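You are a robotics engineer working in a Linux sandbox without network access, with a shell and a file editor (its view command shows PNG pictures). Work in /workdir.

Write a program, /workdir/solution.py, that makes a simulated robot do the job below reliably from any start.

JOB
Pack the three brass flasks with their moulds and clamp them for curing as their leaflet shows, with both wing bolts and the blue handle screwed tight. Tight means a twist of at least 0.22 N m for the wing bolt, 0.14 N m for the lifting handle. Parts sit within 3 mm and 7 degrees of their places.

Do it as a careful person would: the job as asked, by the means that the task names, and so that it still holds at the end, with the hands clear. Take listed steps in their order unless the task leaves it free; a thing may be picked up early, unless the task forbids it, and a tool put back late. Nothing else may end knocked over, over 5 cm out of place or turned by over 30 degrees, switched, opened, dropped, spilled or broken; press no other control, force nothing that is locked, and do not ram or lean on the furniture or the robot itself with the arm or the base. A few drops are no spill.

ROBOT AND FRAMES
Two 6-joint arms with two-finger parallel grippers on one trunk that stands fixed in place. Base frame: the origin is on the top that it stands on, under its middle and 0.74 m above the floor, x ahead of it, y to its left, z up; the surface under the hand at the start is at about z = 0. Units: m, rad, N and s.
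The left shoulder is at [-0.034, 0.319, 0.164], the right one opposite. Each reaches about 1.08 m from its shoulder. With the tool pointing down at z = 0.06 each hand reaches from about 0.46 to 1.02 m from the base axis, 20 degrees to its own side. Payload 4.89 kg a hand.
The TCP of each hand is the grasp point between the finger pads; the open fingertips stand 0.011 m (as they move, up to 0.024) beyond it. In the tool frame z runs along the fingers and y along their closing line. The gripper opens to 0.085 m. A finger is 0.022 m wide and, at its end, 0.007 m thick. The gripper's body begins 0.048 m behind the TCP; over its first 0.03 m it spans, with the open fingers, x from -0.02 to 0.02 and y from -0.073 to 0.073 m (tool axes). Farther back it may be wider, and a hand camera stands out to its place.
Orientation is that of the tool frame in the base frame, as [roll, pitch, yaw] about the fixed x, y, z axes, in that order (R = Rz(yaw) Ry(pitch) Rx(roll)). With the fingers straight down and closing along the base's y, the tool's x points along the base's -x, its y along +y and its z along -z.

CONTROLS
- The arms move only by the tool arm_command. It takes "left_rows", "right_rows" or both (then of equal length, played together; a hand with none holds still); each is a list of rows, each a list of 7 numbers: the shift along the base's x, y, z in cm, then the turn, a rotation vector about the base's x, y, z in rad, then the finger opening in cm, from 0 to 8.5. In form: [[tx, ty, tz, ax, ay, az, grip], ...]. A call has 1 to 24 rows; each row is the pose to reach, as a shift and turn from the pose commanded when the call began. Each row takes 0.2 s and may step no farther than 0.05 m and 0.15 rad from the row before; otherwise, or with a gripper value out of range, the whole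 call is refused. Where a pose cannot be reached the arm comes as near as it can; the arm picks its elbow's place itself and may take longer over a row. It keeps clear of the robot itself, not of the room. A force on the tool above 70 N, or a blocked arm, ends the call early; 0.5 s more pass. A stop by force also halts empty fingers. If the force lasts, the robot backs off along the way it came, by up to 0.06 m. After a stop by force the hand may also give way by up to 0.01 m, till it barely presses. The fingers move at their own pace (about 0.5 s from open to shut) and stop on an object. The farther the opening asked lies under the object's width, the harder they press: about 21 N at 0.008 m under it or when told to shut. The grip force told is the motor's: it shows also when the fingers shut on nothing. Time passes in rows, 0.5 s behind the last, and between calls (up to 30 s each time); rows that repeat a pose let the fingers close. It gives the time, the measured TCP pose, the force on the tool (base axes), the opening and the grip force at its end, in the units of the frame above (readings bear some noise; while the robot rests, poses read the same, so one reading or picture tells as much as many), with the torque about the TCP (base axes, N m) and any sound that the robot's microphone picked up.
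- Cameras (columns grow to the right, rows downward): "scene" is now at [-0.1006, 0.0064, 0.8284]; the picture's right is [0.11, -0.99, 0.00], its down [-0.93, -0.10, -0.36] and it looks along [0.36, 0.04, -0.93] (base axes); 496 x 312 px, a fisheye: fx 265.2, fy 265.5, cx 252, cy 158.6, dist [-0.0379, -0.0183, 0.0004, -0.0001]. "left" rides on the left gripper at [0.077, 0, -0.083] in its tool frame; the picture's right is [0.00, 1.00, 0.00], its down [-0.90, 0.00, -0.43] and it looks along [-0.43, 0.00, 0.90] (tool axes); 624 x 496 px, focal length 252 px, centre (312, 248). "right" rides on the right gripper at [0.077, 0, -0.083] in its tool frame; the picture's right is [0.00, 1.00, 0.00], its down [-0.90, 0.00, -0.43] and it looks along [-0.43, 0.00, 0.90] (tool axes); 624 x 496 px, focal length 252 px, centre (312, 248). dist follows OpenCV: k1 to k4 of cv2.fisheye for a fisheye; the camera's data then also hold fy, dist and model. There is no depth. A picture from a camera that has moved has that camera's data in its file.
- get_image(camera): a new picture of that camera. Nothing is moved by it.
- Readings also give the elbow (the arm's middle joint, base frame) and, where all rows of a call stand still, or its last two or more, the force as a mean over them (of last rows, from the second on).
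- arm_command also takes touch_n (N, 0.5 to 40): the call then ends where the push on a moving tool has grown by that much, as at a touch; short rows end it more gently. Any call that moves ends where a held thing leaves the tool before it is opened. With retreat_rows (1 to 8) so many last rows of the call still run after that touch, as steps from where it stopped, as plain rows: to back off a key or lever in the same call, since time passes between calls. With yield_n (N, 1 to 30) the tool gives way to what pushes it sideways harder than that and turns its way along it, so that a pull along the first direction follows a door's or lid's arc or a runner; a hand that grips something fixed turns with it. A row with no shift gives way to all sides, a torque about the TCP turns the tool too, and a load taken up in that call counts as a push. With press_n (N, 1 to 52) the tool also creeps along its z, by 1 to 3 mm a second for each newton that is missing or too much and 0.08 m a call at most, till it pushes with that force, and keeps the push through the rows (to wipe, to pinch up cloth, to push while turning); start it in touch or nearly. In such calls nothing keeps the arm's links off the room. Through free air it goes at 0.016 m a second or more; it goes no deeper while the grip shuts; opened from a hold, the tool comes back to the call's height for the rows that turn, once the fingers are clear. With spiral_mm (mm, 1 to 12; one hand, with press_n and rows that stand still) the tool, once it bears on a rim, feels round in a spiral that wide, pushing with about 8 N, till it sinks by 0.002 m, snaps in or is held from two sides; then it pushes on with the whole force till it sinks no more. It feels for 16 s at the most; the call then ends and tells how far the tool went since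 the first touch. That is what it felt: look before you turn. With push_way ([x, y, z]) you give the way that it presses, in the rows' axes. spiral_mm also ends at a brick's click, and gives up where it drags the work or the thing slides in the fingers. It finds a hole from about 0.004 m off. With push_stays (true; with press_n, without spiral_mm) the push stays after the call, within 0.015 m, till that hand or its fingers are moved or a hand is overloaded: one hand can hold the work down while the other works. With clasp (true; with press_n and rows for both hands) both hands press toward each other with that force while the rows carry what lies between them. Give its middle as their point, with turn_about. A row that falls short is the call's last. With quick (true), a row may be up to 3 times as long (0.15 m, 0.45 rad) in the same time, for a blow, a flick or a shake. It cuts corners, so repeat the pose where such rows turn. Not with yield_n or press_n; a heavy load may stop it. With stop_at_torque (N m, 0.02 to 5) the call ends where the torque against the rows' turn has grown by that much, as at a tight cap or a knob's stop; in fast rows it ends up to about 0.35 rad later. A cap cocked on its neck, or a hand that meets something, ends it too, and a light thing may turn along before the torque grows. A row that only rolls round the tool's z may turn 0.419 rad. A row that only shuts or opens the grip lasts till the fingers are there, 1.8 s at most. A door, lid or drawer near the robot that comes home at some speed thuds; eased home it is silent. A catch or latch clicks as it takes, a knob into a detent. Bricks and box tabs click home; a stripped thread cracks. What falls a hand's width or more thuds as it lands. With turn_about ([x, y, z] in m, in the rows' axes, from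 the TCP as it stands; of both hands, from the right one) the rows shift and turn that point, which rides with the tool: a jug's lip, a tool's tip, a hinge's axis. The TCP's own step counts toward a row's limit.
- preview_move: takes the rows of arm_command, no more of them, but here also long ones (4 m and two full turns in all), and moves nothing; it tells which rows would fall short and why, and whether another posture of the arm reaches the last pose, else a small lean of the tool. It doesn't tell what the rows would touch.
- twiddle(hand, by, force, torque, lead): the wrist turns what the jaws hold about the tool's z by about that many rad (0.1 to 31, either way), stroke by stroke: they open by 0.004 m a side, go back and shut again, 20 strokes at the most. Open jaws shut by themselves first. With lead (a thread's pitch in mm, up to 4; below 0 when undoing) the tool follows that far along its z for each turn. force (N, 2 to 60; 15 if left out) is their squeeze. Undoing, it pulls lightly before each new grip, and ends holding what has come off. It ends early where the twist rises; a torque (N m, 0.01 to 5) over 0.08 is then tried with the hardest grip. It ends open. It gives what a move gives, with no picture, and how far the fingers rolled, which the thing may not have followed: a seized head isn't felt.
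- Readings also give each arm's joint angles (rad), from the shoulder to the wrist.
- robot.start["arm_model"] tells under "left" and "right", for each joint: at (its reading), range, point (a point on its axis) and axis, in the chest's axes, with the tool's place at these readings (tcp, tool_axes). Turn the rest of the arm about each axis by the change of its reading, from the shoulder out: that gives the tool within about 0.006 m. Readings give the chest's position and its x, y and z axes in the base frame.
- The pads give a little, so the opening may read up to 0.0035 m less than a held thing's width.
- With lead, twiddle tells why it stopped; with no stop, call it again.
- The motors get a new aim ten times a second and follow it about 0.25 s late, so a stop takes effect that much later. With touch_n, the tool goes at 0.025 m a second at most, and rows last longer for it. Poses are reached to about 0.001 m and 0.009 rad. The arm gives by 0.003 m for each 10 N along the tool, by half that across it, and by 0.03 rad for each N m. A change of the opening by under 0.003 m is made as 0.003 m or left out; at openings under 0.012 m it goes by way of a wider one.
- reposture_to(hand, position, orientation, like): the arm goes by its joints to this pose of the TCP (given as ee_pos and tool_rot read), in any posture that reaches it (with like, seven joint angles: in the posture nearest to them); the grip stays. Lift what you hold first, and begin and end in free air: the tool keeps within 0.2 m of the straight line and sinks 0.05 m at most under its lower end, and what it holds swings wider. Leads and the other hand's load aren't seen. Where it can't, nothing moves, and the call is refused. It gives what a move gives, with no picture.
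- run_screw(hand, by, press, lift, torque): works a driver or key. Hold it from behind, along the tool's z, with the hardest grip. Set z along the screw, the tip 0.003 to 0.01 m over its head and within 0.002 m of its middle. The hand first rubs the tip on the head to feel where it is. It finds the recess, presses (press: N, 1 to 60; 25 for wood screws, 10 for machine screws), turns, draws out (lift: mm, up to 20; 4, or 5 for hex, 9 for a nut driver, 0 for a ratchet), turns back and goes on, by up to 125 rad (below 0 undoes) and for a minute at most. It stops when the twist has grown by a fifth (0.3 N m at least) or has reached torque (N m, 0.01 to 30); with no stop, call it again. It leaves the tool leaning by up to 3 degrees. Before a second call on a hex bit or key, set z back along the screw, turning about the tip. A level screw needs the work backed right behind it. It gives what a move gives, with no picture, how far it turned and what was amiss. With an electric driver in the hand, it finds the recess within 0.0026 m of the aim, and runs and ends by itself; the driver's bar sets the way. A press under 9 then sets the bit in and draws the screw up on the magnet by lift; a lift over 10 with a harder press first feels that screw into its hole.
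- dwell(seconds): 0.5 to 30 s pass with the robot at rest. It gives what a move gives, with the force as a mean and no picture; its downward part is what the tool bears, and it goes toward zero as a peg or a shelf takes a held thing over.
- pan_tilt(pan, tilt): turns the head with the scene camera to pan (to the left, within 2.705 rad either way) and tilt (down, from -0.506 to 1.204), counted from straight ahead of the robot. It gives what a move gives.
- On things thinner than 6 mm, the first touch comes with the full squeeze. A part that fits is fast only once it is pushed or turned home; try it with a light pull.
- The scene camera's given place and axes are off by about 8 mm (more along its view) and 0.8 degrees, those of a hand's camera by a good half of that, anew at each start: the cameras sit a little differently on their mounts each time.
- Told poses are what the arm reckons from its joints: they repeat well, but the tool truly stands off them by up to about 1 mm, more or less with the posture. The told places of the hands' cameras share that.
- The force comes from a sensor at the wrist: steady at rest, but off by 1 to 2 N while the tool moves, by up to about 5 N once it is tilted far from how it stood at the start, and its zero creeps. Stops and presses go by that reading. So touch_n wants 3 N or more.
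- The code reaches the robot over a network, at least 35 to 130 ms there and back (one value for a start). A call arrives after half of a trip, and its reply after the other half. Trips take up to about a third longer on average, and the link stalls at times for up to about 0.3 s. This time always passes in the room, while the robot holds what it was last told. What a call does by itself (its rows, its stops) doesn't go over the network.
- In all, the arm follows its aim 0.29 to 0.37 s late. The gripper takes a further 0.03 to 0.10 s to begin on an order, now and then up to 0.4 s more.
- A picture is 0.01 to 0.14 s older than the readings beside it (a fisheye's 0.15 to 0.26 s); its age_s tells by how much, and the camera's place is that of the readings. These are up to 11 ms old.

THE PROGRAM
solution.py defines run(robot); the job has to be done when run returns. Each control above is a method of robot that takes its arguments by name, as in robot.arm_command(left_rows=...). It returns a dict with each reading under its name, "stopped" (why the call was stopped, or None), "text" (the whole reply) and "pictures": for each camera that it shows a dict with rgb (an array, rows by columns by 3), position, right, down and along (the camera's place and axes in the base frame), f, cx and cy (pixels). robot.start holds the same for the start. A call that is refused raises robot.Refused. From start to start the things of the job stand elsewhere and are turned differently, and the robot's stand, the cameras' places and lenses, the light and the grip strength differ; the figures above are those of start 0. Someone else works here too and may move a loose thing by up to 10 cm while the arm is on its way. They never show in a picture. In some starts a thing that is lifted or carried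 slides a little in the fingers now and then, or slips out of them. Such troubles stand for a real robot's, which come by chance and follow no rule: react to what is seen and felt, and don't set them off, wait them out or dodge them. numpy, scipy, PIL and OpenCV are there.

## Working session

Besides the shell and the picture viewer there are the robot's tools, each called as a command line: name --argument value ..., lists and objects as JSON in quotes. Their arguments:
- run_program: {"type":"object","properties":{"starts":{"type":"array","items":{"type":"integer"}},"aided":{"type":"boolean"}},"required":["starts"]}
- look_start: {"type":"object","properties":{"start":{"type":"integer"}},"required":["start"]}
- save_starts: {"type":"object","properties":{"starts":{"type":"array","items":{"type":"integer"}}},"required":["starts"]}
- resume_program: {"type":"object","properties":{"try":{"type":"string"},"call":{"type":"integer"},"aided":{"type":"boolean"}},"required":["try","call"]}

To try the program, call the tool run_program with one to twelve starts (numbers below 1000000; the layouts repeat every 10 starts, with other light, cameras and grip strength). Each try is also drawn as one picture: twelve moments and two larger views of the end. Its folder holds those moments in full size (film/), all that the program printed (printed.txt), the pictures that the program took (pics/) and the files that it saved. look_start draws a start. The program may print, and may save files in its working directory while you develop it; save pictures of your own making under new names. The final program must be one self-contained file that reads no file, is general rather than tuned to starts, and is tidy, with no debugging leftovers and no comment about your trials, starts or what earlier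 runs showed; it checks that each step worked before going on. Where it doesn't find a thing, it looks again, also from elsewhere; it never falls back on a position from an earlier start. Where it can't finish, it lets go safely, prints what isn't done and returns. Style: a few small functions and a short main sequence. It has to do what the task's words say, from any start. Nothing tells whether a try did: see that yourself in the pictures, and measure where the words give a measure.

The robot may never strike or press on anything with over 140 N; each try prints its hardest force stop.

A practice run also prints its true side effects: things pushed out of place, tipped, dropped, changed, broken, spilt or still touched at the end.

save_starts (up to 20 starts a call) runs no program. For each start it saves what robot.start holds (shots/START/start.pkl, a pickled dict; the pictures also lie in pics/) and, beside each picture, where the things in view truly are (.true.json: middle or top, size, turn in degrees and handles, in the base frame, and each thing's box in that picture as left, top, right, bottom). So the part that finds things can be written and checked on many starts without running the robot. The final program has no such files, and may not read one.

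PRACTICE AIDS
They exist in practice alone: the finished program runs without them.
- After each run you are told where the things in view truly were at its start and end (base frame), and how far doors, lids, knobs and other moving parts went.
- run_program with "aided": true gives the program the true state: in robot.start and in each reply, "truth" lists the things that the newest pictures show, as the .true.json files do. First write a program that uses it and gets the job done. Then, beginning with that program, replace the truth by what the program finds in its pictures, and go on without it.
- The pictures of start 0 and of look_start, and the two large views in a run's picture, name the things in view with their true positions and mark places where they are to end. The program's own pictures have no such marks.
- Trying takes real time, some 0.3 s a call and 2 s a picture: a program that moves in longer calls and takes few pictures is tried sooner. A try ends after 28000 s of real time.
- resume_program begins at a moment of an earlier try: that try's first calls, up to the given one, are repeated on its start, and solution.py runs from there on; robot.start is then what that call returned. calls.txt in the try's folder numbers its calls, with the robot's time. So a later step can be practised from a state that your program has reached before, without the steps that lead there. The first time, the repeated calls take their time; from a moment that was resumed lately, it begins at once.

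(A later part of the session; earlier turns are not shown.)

View /workdir/tmp/v.png

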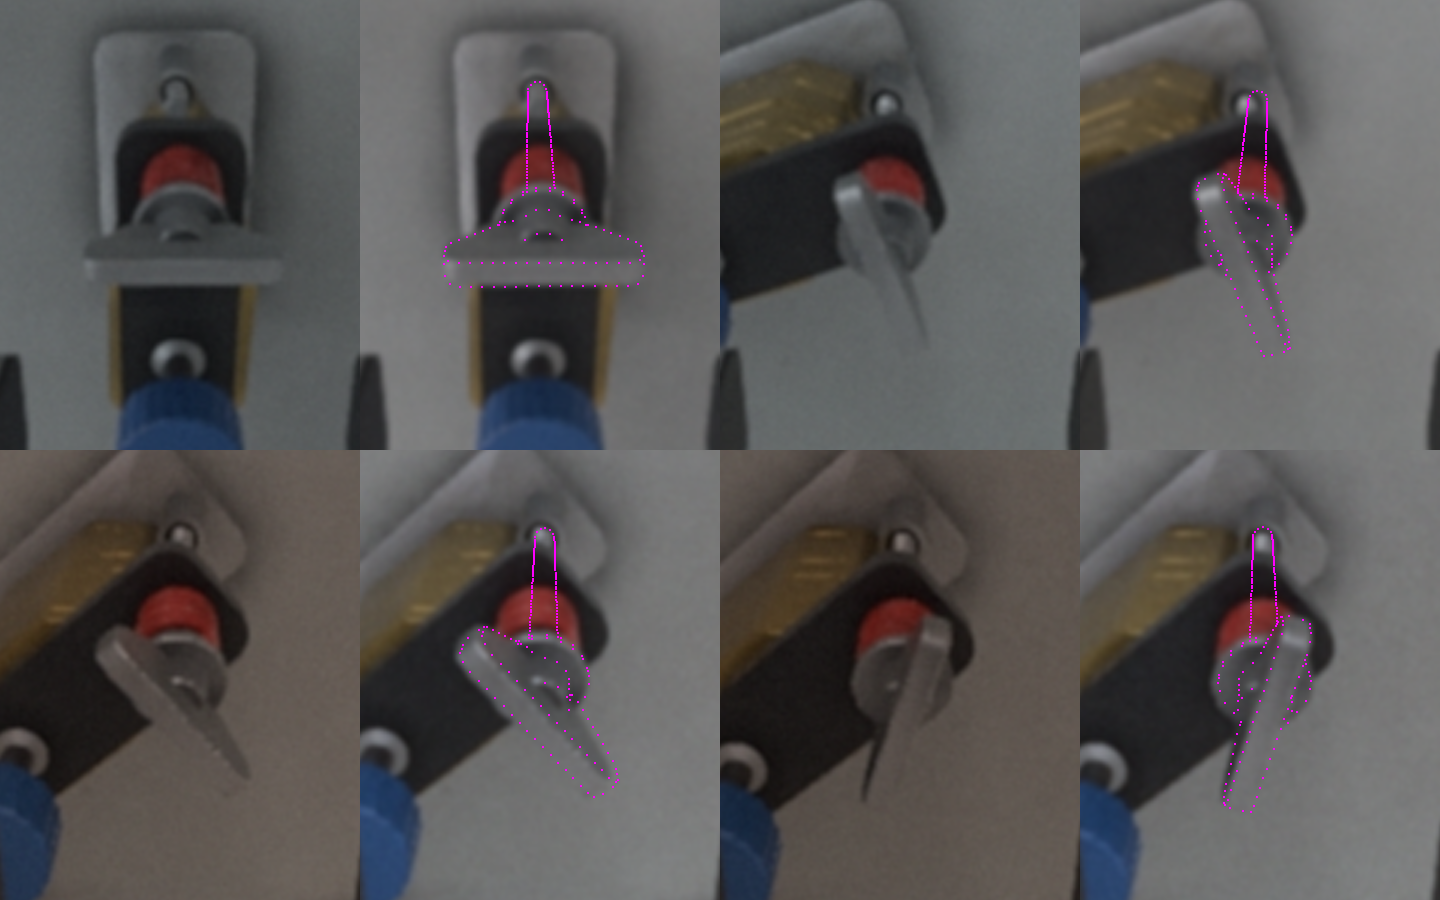

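```bash
cd /workdir/dev; wc -l p*.py hooks.py; cat p1_geometry.py p2_shapes.py
```

```text
  157 p1_geometry.py
  123 p2_shapes.py
  256 p3_vision.py
  248 p4_motion.py
  119 p5_survey.py
  510 p6_job.py
   18 probe_body.py
  100 hooks.py
 1531 total
"""Packs three dental flasks and clamps them, as the FLASK CLAMP leaflet shows.

Parts are found and measured by fitting edge models to the hand cameras' pictures; the same
models serve to plan grasps and paths. Poses are 4 x 4 matrices in the base frame, in metres.
"""
import collections
import contextlib
import copy
import functools
import itertools

import cv2
import numpy as np
from scipy.spatial.distance import cdist
from scipy.spatial.transform import Rotation

MM = 0.001
DEG = np.pi / 180
UP = np.array([0.0, 0.0, 1.0])


class Failed(Exception):
    """A step did not work."""


class NoWay(Failed):
    """The arm cannot get there safely."""


# ---------------------------------------------------------------- geometry

def shift(x=0.0, y=0.0, z=0.0):
    pose = np.eye(4)
    pose[:3, 3] = x, y, z
    return pose


def turn(axis, angle):
    i, j = {"x": (1, 2), "y": (2, 0), "z": (0, 1)}[axis]
    pose = np.eye(4)
    pose[i, i] = pose[j, j] = np.cos(angle)
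    pose[j, i], pose[i, j] = np.sin(angle), -np.sin(angle)
    return pose


def twist(step):
    """The pose of a six-vector: a shift and a rotation vector."""
    pose = shift(*step[:3])
    pose[:3, :3] = Rotation.from_rotvec(step[3:6]).as_matrix()
    return pose


def moved(pose, step):
    """The pose shifted, and turned about its own origin, along the base's axes."""
    return shift(*pose[:3, 3]) @ twist(step) @ shift(*-pose[:3, 3]) @ pose


def offset(start, end):
    """The six-vector that moves one pose to another."""
    return np.r_[end[:3, 3] - start[:3, 3], Rotation.from_matrix(end[:3, :3] @ start[:3, :3].T).as_rotvec()]


def apply(pose, points):
    return points @ pose[:3, :3].T + pose[:3, 3]


def carried(pose, spheres):
    return np.c_[apply(pose, spheres[:, :3]), spheres[:, 3]]


def grown(spheres, margin):
    return spheres + [0, 0, 0, margin]


def heading(pose):
    return np.arctan2(pose[1, 0], pose[0, 0])


def unit(vectors):
    return vectors / np.maximum(norm(vectors, axis=-1, keepdims=True), 1e-12)


def pointing_down(yaw, tilt=0.0):
    """Tool axes with the camera on the side of yaw and the fingertips tilted away from it."""
    return turn("z", yaw) @ turn("y", tilt) @ turn("x", np.pi)


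norm, inv = np.linalg.norm, np.linalg.inv


# ---------------------------------------------------------------- the arms

SHOULDER = np.array([0.06, -0.42, 0.164])
UPPER_ARM, FOREARM, SIDE_OFFSET, WRIST, TOOL = 0.425, 0.392, 0.134, 0.1, 0.242
TOOL_AT_ZERO = np.array([[-1.0, 0, 0, 0], [0, 0, 1, TOOL], [0, 1, 0, 0], [0, 0, 0, 1]])
MIRROR = {"right": np.eye(4), "left": np.diag([1.0, -1, 1, 1])}
JOINT_LOW = np.array([-2.0, -1.5, 0.25, -1.0, 0.5, -2.98])
JOINT_HIGH = np.array([2.0, 1.85, 2.8, 4.6, 2.64, 2.98])


def forward(side, joints):
    """The tool's pose, and spheres (x, y, z, radius) round the arm's links."""
    shoulder = MIRROR[side] @ shift(*SHOULDER) @ turn("z", joints[0]) @ turn("y", joints[1])
    elbow = shoulder @ shift(z=UPPER_ARM) @ turn("y", joints[2])
    wrist = elbow @ shift(z=FOREARM) @ turn("y", -joints[3])
    tool = wrist @ shift(WRIST, SIDE_OFFSET) @ turn("x", -joints[4]) @ turn("y", joints[5]) @ TOOL_AT_ZERO
    return tool @ MIRROR[side], np.vstack([carried(*link) for link in zip((shoulder, elbow, wrist), LINKS)])


def inverse(side, pose):
    """The joint angles for a pose of the tool, elbow up; None where it is out of reach."""
    centre = shift(*-SHOULDER) @ MIRROR[side] @ pose @ MIRROR[side] @ inv(TOOL_AT_ZERO)
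    radius = norm(centre[:2, 3])
    if radius < SIDE_OFFSET + 0.02:
        return None
    pan = np.arctan2(centre[1, 3], centre[0, 3]) - np.arcsin(SIDE_OFFSET / radius)
    local = turn("z", -pan) @ centre
    pitch = np.arctan2(-local[0, 1], -local[2, 1])
    out, up = local[0, 3] - WRIST * np.cos(pitch), local[2, 3] + WRIST * np.sin(pitch)
    cosine = (out ** 2 + up ** 2 - UPPER_ARM ** 2 - FOREARM ** 2) / (2 * UPPER_ARM * FOREARM)
    bend = np.arccos(np.clip(cosine, -1, 1))
    lift = np.arctan2(out, up) - np.arctan2(FOREARM * np.sin(bend), UPPER_ARM + FOREARM * cosine)
    joints = np.array([pan, lift, bend, lift + bend - pitch, np.arccos(np.clip(local[1, 1], -1, 1)),
                       np.arctan2(-local[1, 0], local[1, 2])])
    return joints if (joints > JOINT_LOW).all() and (joints < JOINT_HIGH).all() else None


def beads(start, end, count):
    """Spheres in a row, from and to (x, y, z, radius) in mm."""
    return np.linspace(start, end, count) * MM


LINKS = [np.vstack([beads((0, 40, 0, 62), (0, 150, 0, 62), 4), beads((0, 138, 50, 50), (0, 138, 400, 50), 8)]),
         np.vstack([beads((0, 10, 0, 60), (0, 150, 0, 60), 4), beads((0, 7, 50, 42), (0, 7, 390, 42), 9)]),
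         np.vstack([beads((0, -15, 0, 42), (0, 130, 0, 42), 5), beads((-20, 134, 0, 42), (110, 134, 0, 42), 5)])]


def fingertip(opening):
    """How far the fingertips stand beyond the TCP."""
    return np.sqrt(0.0575 ** 2 - (opening / 2 - 0.0056) ** 2) - 0.033


@functools.lru_cache
def hand_spheres(opening):
    """Spheres round the fingers, their links, the gripper's body and the camera, in the tool frame."""
    gap, tip = opening / 2 / MM, fingertip(opening) / MM
    knuckle, elbow = (gap + 25, tip - 51), (55 + min(gap, 25) * 0.3, -60 - gap * 0.55)
    rows = [beads((0, 0, -118, 40), (0, 0, -260, 42), 7), beads((0, -22, -72, 21), (0, 22, -72, 21), 3),
            beads((81, -5, -97, 22), (81, 5, -97, 22), 2), beads((45, 0, -118, 9), (62, 0, -110, 9), 2),
            beads((-42, 0, -92, 19), (-42, 0, -110, 19), 2)]
    for s in (-1, 1):
        rows += [beads((x, s * (gap + 3.5), tip - 3, 3.5), (x, s * (gap + 3.5), tip - 36, 3.5), 6) for x in (-8, 0, 8)]
        for x in (-1, 1):
            rows += [beads((7 * x, s * (gap + 9), tip - 12, 4.5), (9 * x, s * (gap + 10), tip - 44, 6), 5),
                     beads((11 * x, s * knuckle[0], knuckle[1], 8), (11 * x, s * elbow[0], elbow[1], 8), 5),
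                     beads((12 * x, s * (gap + 7), tip - 50, 8), (12 * x, s * 13, -78, 8), 4)]
    return np.vstack(rows)


# ---------------------------------------------------------------- the parts, in mm

def rounded(a, b, r):
    angles = np.concatenate([np.linspace(k, k + 1, 5) for k in range(4)]) * np.pi / 2
    corners = np.repeat([[1, 1], [-1, 1], [-1, -1], [1, -1]], 5, axis=0) * [a - r, b - r]
    return corners + r * np.c_[np.cos(angles), np.sin(angles)]


def circle(r, x=0.0, count=20):
    angles = np.arange(count) * 2 * np.pi / count
    return np.c_[x + r * np.cos(angles), r * np.sin(angles)]


def prism(outline, low, high=None, axes=(0, 1, 2)):
    """The two end faces of an extruded outline; with one height, the rim of a hole or a pocket."""
    return np.array([np.c_[outline, np.full(len(outline), z)][:, axes] for z in (low, high) if z is not None]) * MM


def planes_of(faces):
    """Twenty side planes and two end planes (normal, -distance) of a convex prism."""
    low, high = faces
    axis = unit(high[0] - low[0])
    sides = unit(np.cross(np.roll(low, -1, axis=0) - low, axis))
    sides *= np.sign(((low - low.mean(0)) * sides).sum())
    pick = np.arange(20) % len(low)
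    normals, corners = np.vstack([sides[pick], -axis, axis]), np.vstack([low[pick], low[0], high[0]])
    return np.c_[normals, -(normals * corners).sum(1)]


def edges_of(faces):
    """Rows of: point, tangent, the normals of the two faces that meet there, 1 if it shows only as an outline."""
    first, ahead = faces[0], np.roll(faces, -1, axis=1)
    if len(faces) == 1:
        lines = [(first, ahead[0], UP, UP, 0)]
    else:
        normals = planes_of(faces)[:, :3]
        sides = normals[:len(first)]
        lines = [(first, ahead[0], sides, normals[20], 0), (faces[1], ahead[1], sides, normals[21], 0),
                 (first, faces[1], sides, np.roll(sides, 1, axis=0), 1)]
    rows = []
    for *vectors, smooth in lines:
        for start, end, one, other in zip(*np.broadcast_arrays(*vectors)):
            count = max(1, round(norm(end - start) / 0.0025))
            rows += [np.r_[start + (k + 0.5) / count * (end - start), unit(end - start), one, other, smooth]
                     for k in range(count)]
    return np.array(rows)


class Kind:
    """A sort of part: its shape and colour, its width between the jaws and how low the fingertips may go.

    A coil has lines all over it, so only its red outline is matched.
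    """

    def __init__(self, name, colour, prisms, width=0.0, tip=0.0, hollow=False, is_round=False, is_coil=False):
        self.name, self.colour, self.hollow, self.is_round = name, np.array(colour), hollow, is_round
        self.width, self.tip, self.is_coil = width * MM, tip * MM, is_coil
        self.solids = np.array([planes_of(faces) for faces in prisms if len(faces) == 2])
        self.edges = np.vstack([edges_of(faces) for faces in prisms])
        self.edges[:, 12] += is_coil
        self.points = self.edges[:, :3]


class Thing:
    def __init__(self, kind, pose):
        self.kind, self.pose = kind, pose

    @property
    def solids(self):
        return self.kind.solids @ inv(self.pose)

    @property
    def points(self):
        return apply(self.pose, self.kind.points)

    @property
    def place(self):
        return self.pose[:3, 3]


def as_one(things):
    """Several things as one rigid kind, whose frame is the base frame."""
    kind, edges = copy.copy(things[0].kind), []
    for thing in things:
        vectors = thing.kind.edges[:, 3:12].reshape(-1, 3) @ thing.pose[:3, :3].T
        edges.append(np.c_[thing.points, vectors.reshape(-1, 9), thing.kind.edges[:, 12]])
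    kind.solids, kind.edges = np.vstack([thing.solids for thing in things]), np.vstack(edges)
    kind.points = kind.edges[:, :3]
    return kind


OCTAGON = np.array([(45.8, -8.1), (45.8, 8.1), (27.8, 23.9), (-27.8, 23.9),
                    (-45.8, 8.1), (-45.8, -8.1), (-27.8, -23.9), (27.8, -23.9)])
POCKET = rounded(25.3, 15.2, 8.9)
WING = np.array([(-8.2, 132), (8.2, 132), (21.8, 145), (21.8, 152), (19.6, 154.2), (-19.6, 154.2), (-21.8, 152), (-21.8, 145)])
POSTS, RACK_HOLES, PINS = (-60, 60), (-52.2, 52.2), (-38.5, 38.5)
BRASS, STEEL = (-0.25, 0.8, -0.17), (0.0, 0.0, 0.0)

BASE = Kind("base", STEEL, [prism(rounded(73.8, 35.9, 11.7), 0, 14), prism(POCKET, 14)]
            + [prism(circle(9, x), 14, 62.4) for x in POSTS] + [prism(circle(6.6, x), 62.4) for x in POSTS])
LOWER = Kind("lower half", BRASS, [prism(OCTAGON, 3.1, 18.8), prism(rounded(30.8, 20.7, 13.2), 18.8)]
             + [prism(circle(2.4, x, 8), 18.8, 29.3) for x in PINS], width=48, tip=5)
UPPER = Kind("upper half", BRASS, [prism(OCTAGON, 0, 17.9), prism(rounded(29.9, 19.9, 12.5), 17.9)]
             + [prism(circle(2.8, x, 8), 17.9) for x in PINS], width=48, tip=3, hollow=True)
LID = Kind("lid", BRASS, [prism(OCTAGON, 3.8, 12.1), prism(POCKET, 12.1)], width=48, tip=4.2)
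FLASK = (LOWER, UPPER, LID)
MOULD = [prism(rounded(29.65, 19.5, 12.6), 2, 18.7), prism(rounded(28.15, 18, 11.1), 20.7)]
MOULDS = [Kind(f"{name} mould", colour, MOULD, width=38.5, tip=13)
          for name, colour in (("yellow", (0.0, 0.95, -0.28)), ("blue", (0.0, -0.39, 0.08)), ("pink", (0.15, 0.44, 0.16)))]
PLATE = Kind("pressure plate", (-0.8, 0.0, 0.0), [prism(rounded(74.5, 18.8, 10.7), 3.2, 14.1), prism(circle(4.4, 0, 12), 14.1)]
             + [prism(circle(5.9, x, 12), 14.1, 20) for x in POSTS] + [prism(circle(4.5, x, 12), 20) for x in POSTS],
             width=38, tip=4.5)
SPRING = Kind("spring", (-0.4, 1.0, 0.45), [prism(circle(10.3), 2.8, 25)], width=20, tip=9, is_round=True, is_coil=True)
HANDLE = Kind("handle", (-0.4, -1.1, 0.0), [prism(circle(17.2), 41.3, 58), prism(circle(5, 0, 12), 11.5, 41.3),
                                            prism(circle(8.3), 7.5, 9.1), prism(circle(3.8, 0, 12), 0, 7.5)],
              width=34, tip=42, is_round=True)
SHAFT = Kind("bolt's shaft", STEEL, [prism(circle(3.8, 0, 12), 0, 130)])
BOLT = Kind("wing bolt", STEEL, [prism(WING, -2.9, 2.9, axes=(2, 0, 1)), prism(circle(6, 0, 12), 132, 145.5),
                                 prism(circle(10.7), 130, 132), prism(circle(3.8, 0, 12), 0, 130)], width=44, tip=142)
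RACK = Kind("rack", STEEL, [prism(rounded(70.1, 22.2, 4.3), 0, 33.6)]
            + [prism(circle(4.3, x, 12), 33.6) for x in (0, *RACK_HOLES)])
```

```bash
cd /workdir/dev; cat p3_vision.py
```

```text
# ---------------------------------------------------------------- seeing

CAMERA = shift(0.0768, 0, -0.0831) @ turn("y", -0.4443) @ turn("z", np.pi / 2)

# How far a pose is trusted before a fit: shifts and turns along the thing's own axes.
UPRIGHT = np.array([0.005, 0.005, 1e-5, 1e-4, 1e-4, 0.1])
LEANING = np.array([0.004, 0.004, 2e-4, 0.02, 0.02, 0.1])
LOOSE = np.array([0.004, 0.004, 0.004, 0.05, 0.05, 0.05])
AS_GRIPPED = np.array([0.004, 5e-4, 1e-5, 0.005, 1e-4, 0.005])
SLID = np.array([5e-5, 5e-4, 0.004, 0.005, 1e-4, 0.005])
SLIPPED = np.array([0.004, 5e-4, 0.004, 0.005, 0.1, 0.005])
MOUNT = np.array([0.008, 0.008, 0.008, 0.015, 0.015, 0.015, 0.001])


class View:
    """A picture of a hand camera. `mount` is its arm's correction: six for the camera, one for the table's height."""

    def __init__(self, picture, mount, opening):
        self.focus, self.centre, self.mount = picture["f"], np.array([picture["cx"], picture["cy"]]), mount
        self.told = shift(*picture["position"])
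        self.told[:3, :3] = Rotation.from_matrix(np.c_[picture["right"], picture["down"], picture["along"]]).as_matrix()
        self.clear = np.zeros(picture["rgb"].shape[:2], "u1")
        self.clear[4:-4, 4:-4] = 1
        spheres = hand_spheres(opening)
        for point, radius in zip(apply(inv(CAMERA @ twist(mount)), spheres[:, :3]), spheres[:, 3]):
            if point[2] > radius + 0.005:
                pixel = np.int32(self.centre + self.focus * point[:2] / point[2])
                cv2.circle(self.clear, pixel.tolist(), int(self.focus * radius / point[2]) + 2, 0, -1)
        rgb = np.log(cv2.GaussianBlur(picture["rgb"].astype("f4"), (0, 0), 0.6) + 12)
        red, green, blue = cv2.split(rgb - np.median(rgb[::4, ::4][self.clear[::4, ::4] > 0], axis=0))
        self.colours = np.dstack([(red + green + blue) / 3, (red - blue) * 1.2, (red + blue - 2 * green) * 0.6])
        self.redness = np.maximum(np.exp(red) - 1.1 * np.exp(green), 0)

    @property
    def pose(self):
        return shift(z=self.mount[6]) @ self.told @ twist(self.mount)

    @property
    def tool(self):
        return shift(z=self.mount[6]) @ self.told @ inv(CAMERA)

    def pixels(self, points):
        local = apply(inv(self.pose), points)
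        return (self.centre + self.focus * local[..., :2] / np.maximum(local[..., 2:], 1e-3)).astype("f4")

    def shows(self, points):
        return cv2.remap(self.clear, np.atleast_2d(self.pixels(points))[None], None, cv2.INTER_NEAREST)[0] > 0


def hidden(solids, points, eye, skin):
    """Which points have a solid, thinned by skin, between them and the eye."""
    near = solids[..., :3] @ points.T + solids[..., 3:] + skin
    far = (solids[..., :3] @ eye + solids[..., 3] + skin)[..., None]
    crossing = near / np.where(near == far, 1e-12, near - far)
    enter = np.where(near > 0, np.where(far > 0, 2, crossing), 0).max(1)
    leave = np.where(far > 0, np.where(near > 0, -1, crossing), 1).min(1)
    return (enter < leave).any(0)


def facing(edges, rays):
    """Which edges show along the rays to the eye, if nothing hides them."""
    one, other = ((rays * edges[:, k:k + 3]).sum(1) > 1e-6 for k in (6, 9))
    return np.where(edges[:, 12] > 0, one ^ other, one | other)


def visible_edges(view, thing, scene):
    """The indices of the thing's edge points that the view should show."""
    edges, eye = thing.kind.edges, view.pose[:3, 3]
    own_eye = apply(inv(thing.pose), eye)
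    points = thing.points
    index = np.flatnonzero(facing(edges, own_eye - edges[:, :3]) & view.shows(points))
    index = index[~hidden(thing.kind.solids, edges[index, :3], own_eye, 3e-4)]
    ray = unit(eye - points.mean(0))
    for other in scene:
        if other is not thing and len(index) and norm(np.cross(other.place - points.mean(0), ray)) < 0.2:
            index = index[~hidden(other.solids, points[index], eye, 2e-4)]
    return index


def match_edges(view, image, points, tangents, reach):
    """Looks across each edge for a step in colour; gives the normals, the steps' offsets and their strengths."""
    pixels = view.pixels(points)
    along = unit(view.pixels(points + tangents * MM) - pixels)
    across = along[:, ::-1] * [1, -1]
    steps = np.arange(-reach - 1, reach + 1.01, 0.5)
    grid = pixels[:, None, None] + steps[:, None, None] * across[:, None, None] \
        + np.array([[-1.5], [0], [1.5]]) * along[:, None, None]
    samples = cv2.remap(image, grid.reshape(len(points), -1, 2).astype("f4"), None, cv2.INTER_CUBIC,
                        borderMode=cv2.BORDER_REPLICATE).reshape(*grid.shape[:3], -1).mean(2)
    slope = norm(samples[:, 2:] - samples[:, :-2], axis=2)
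    before, here, after, steps = slope[:, :-2], slope[:, 1:-1], slope[:, 2:], steps[2:-2]
    peaks = here * ((here >= before) & (here > after))
    best = np.arange(len(points)), np.argmax(np.sqrt(peaks) * np.exp(-0.8 * (steps / reach) ** 2), axis=1)
    between = (before - after)[best] / np.minimum((before - 2 * here + after)[best], -1e-6)
    return across, steps[best[1]] + 0.25 * np.clip(between, -1, 1), peaks[best]


def matches(view, thing, index, reach):
    """Offsets (px) and strengths of the picture's edges, and how they change with the thing's pose and the mount."""
    own, camera = thing.kind.edges[index], view.pose
    points = apply(thing.pose, own[:, :3])
    image = view.redness if thing.kind.is_coil else view.colours
    across, offsets, strengths = match_edges(view, image, points, own[:, 3:6] @ thing.pose[:3, :3].T, reach)
    local = apply(inv(camera), points)
    in_camera = np.c_[across, -(across * local[:, :2]).sum(1) / local[:, 2]] * view.focus / local[:, 2:]
    in_base = in_camera @ camera[:3, :3].T
    in_thing = in_base @ thing.pose[:3, :3]
    return offsets, strengths, np.c_[in_thing, np.cross(own[:, :3] - thing.kind.points.mean(0), in_thing),
                                     -in_camera, -np.cross(local, in_camera), -in_base[:, 2]]


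def fit(views, things, trust, scene=(), reaches=(7, 7, 5, 4, 3, 2, 2), mount=None):
    """Moves the things, and the camera's mount if given, till their edges lie on those in the views."""
    starts, count = [thing.pose for thing in things], 6 * len(things)
    stiffness = np.r_[np.tile(trust, len(things)), MOUNT * (1e-6 if mount is None else 1)] ** -2.0
    state = np.r_[np.zeros(count), np.zeros(7) if mount is None else mount]
    for turn_no, reach in enumerate(reaches):
        if turn_no % 3 == 0:
            seen = [(view, k, visible_edges(view, thing, scene)) for view in views for k, thing in enumerate(things)]
        normal, pull = np.diag(stiffness), -stiffness * state
        for view, k, index in seen:
            if len(index) >= 8:
                offsets, strengths, slopes = matches(view, things[k], index, reach)
                weights = strengths ** 2 / (strengths ** 2 + 0.05 ** 2) / (1 + (offsets / (0.3 * reach)) ** 2)
                columns = np.r_[6 * k:6 * k + 6, count:count + 7]
                normal[np.ix_(columns, columns)] += slopes.T @ (slopes * weights[:, None])
                pull[columns] += slopes.T @ (weights * offsets)
        state += np.linalg.solve(normal, pull)
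        for thing, start, step in zip(things, starts, state[:count].reshape(-1, 6)):
            middle = thing.kind.points.mean(0)
            thing.pose = start @ shift(*middle) @ twist(step) @ shift(*-middle)
        if mount is not None:
            mount[:] = state[count:]


def support(views, thing, scene=()):
    """The share of the thing's edges that the views bear out, 0 to 1; near views count most."""
    found = total = 0.0
    for view in views:
        index = visible_edges(view, thing, scene)
        if len(index) >= 8:
            offsets, strengths, slopes = matches(view, thing, index, 2)
            weights = (slopes[:, :3] ** 2).sum(1)
            found += weights @ (np.minimum(strengths / 0.06, 1) * np.exp(-offsets ** 2))
            total += weights.sum()
    return found / max(total, 1e-9)


# ---------------------------------------------------------------- finding

CELL = 0.002
TABLE = np.stack(np.meshgrid(np.arange(0.0, 0.68, CELL), np.arange(-0.82, 0.32, CELL), indexing="ij"), axis=-1)


def mosaic(views, height):
    """The views seen from above at a height and blended: colours, and edges as doubled-angle vectors."""
    points = np.dstack([TABLE, np.full(TABLE.shape[:2], height)])
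    total, weights = 0.0, 1e-3
    for view in views:
        pixels, rays = view.pixels(points), view.pose[:3, 3] - points
        colours = cv2.remap(view.colours, pixels, None, cv2.INTER_LINEAR)
        dx, dy = (cv2.Sobel(colours, cv2.CV_32F, *order, scale=0.125) for order in ((0, 1), (1, 0)))
        edges = np.dstack([(dx ** 2 - dy ** 2).sum(2), (2 * dx * dy).sum(2)])
        edges /= (dx ** 2 + dy ** 2).sum(2, keepdims=True) + 0.03 ** 2
        weight = cv2.remap(view.clear, pixels, None, cv2.INTER_NEAREST) * (rays[..., 2] / (rays ** 2).sum(2)) ** 6
        total, weights = total + np.dstack([colours, edges]) * weight[..., None], weights + weight
    blend = (total / weights[..., None]).astype("f4")
    return blend[..., :3], cv2.GaussianBlur(blend[..., 3:], (0, 0), 0.9)


def correlate(image, points, values):
    """For each cell, the mean of image x values at the points around it."""
    cells = np.round(points / CELL).astype(int)
    half = np.abs(cells).max()
    kernel = np.zeros((2 * half + 1, 2 * half + 1), "f4")
    np.add.at(kernel, tuple((cells + half).T), values / len(points))
    return cv2.filter2D(image, -1, kernel, borderType=cv2.BORDER_CONSTANT)


def proposals(views, kind, rest, count):
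    """The likeliest poses of a kind that lies as `rest` does, each with how well its colour agrees."""
    edges = kind.edges[facing(kind.edges, rest[2, :3])]
    points, tangents = apply(rest, edges[:, :3]), edges[:, 3:6] @ rest[:3, :3].T
    height = points[norm(points[:, :2], axis=1).argmax(), 2]
    level = np.abs(points[:, 2] - height) < 0.008
    points, angles = points[level, :2], 2 * np.arctan2(tangents[level, 1], tangents[level, 0])
    colours, steps = mosaic(views, height)
    spread = np.r_[0.4, [0.12 + 0.22 * norm(kind.colour[1:])] * 2]
    alike = np.exp(-0.5 * (((colours - kind.colour) / spread) ** 2).sum(2)).astype("f4")
    scores, tints, yaws = [], [], np.arange(0, np.pi, np.pi if kind.is_round else 10 * DEG)
    for yaw in yaws:
        turned = points @ turn("z", yaw)[:2, :2].T
        tint = correlate(alike, turned * 0.92, 1.0)
        if not kind.is_round:
            middle = correlate(alike, turned * 0.3, 1.0)
            tint *= 1 - middle if kind.hollow else np.sqrt(np.abs(middle))
        outline = correlate(steps[..., 0].copy(), turned, -np.cos(angles + 2 * yaw)) \
            + correlate(steps[..., 1].copy(), turned, -np.sin(angles + 2 * yaw))
        scores.append(outline * tint)
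        tints.append(tint)
    scores = np.array(scores)
    best = scores.max(0)
    peaks = np.argwhere((best == cv2.dilate(best, np.ones((15, 15)))) & (best > 0.02))
    found = []
    for i, j in sorted(peaks, key=lambda cell: -best[tuple(cell)])[:count]:
        k = scores[:, i, j].argmax()
        found.append((Thing(kind, shift(*TABLE[i, j]) @ turn("z", yaws[k] - np.pi) @ rest), tints[k][i, j]))
    return found


IN_RACK = {HANDLE: shift(z=0.027), BOLT: shift(z=0.004)}


def identify(views, kinds, scene=(), least=0.33):
    """Finds things of the listed kinds clear of those in the scene; each place goes to the kind that fits it best."""
    rated = []
    for kind in dict.fromkeys(kinds):
        for thing, tint in proposals(views, kind, IN_RACK.get(kind, np.eye(4)), 7 if kind.colour[1] > 0.7 else 4):
            fit(views, [thing], UPRIGHT, scene, reaches=(5, 5, 4, 3, 2))
            rated.append((support(views, thing, scene) * min(1.0, tint / 0.45), thing))
    found, wanted = [], list(kinds)
    for score, thing in sorted(rated, key=lambda pair: -pair[0]):
        if score > least and thing.kind in wanted and all(norm((thing.place - other.place)[:2]) > 0.025
                                                          for other in [*scene, *found]):
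            found.append(thing)
            wanted.remove(thing.kind)
    return found


def best_fit(views, kind, poses, trust, scene):
    """The thing that the views bear out best, fitted from each of the poses, and its support."""
    things = [Thing(kind, pose) for pose in poses]
    for thing in things:
        fit(views, [thing], trust, scene)
    return max(((thing, support(views, thing, scene)) for thing in things), key=lambda pair: pair[1])


def rack_round(views, handle):
    """The grey rack shows poorly from afar, so it is sought round the blue handle that stands in its middle."""
    poses = [shift(*handle.place[:2]) @ turn("z", -yaw) for yaw in np.arange(0, np.pi, 10 * DEG)]
    return best_fit(views, RACK, poses, UPRIGHT * [0.3, 0.3, 1, 1, 1, 1], [handle])


def boundary(brightness, middle, yaws, least):
    """The nearest long straight edge on the table beyond `least`, as a frame on it with x pointing outward."""
    gaps, along = np.meshgrid(np.arange(least, least + 0.25, CELL), np.arange(-0.14, 0.14, 0.005), indexing="ij")
    frames, steps = [shift(*middle) @ turn("z", yaw) for yaw in yaws], []
    for frame in frames:
        cells = (apply(frame, np.dstack([gaps, along, 0 * gaps]))[..., :2] - TABLE[0, 0]) / CELL
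        band = cv2.remap(brightness, cells[..., ::-1].astype("f4"), None, cv2.INTER_LINEAR, borderMode=cv2.BORDER_REPLICATE)
        steps.append(np.abs(np.median(band[2:] - band[:-2], axis=1)))
    strongest = np.max(steps, axis=0)
    peaks = np.flatnonzero((strongest > 0.5 * strongest.max()) & (strongest >= np.roll(strongest, -1)))
    return frames[np.argmax(steps, axis=0)[peaks[0]]] @ shift(x=gaps[peaks[0] + 1, 0])
```

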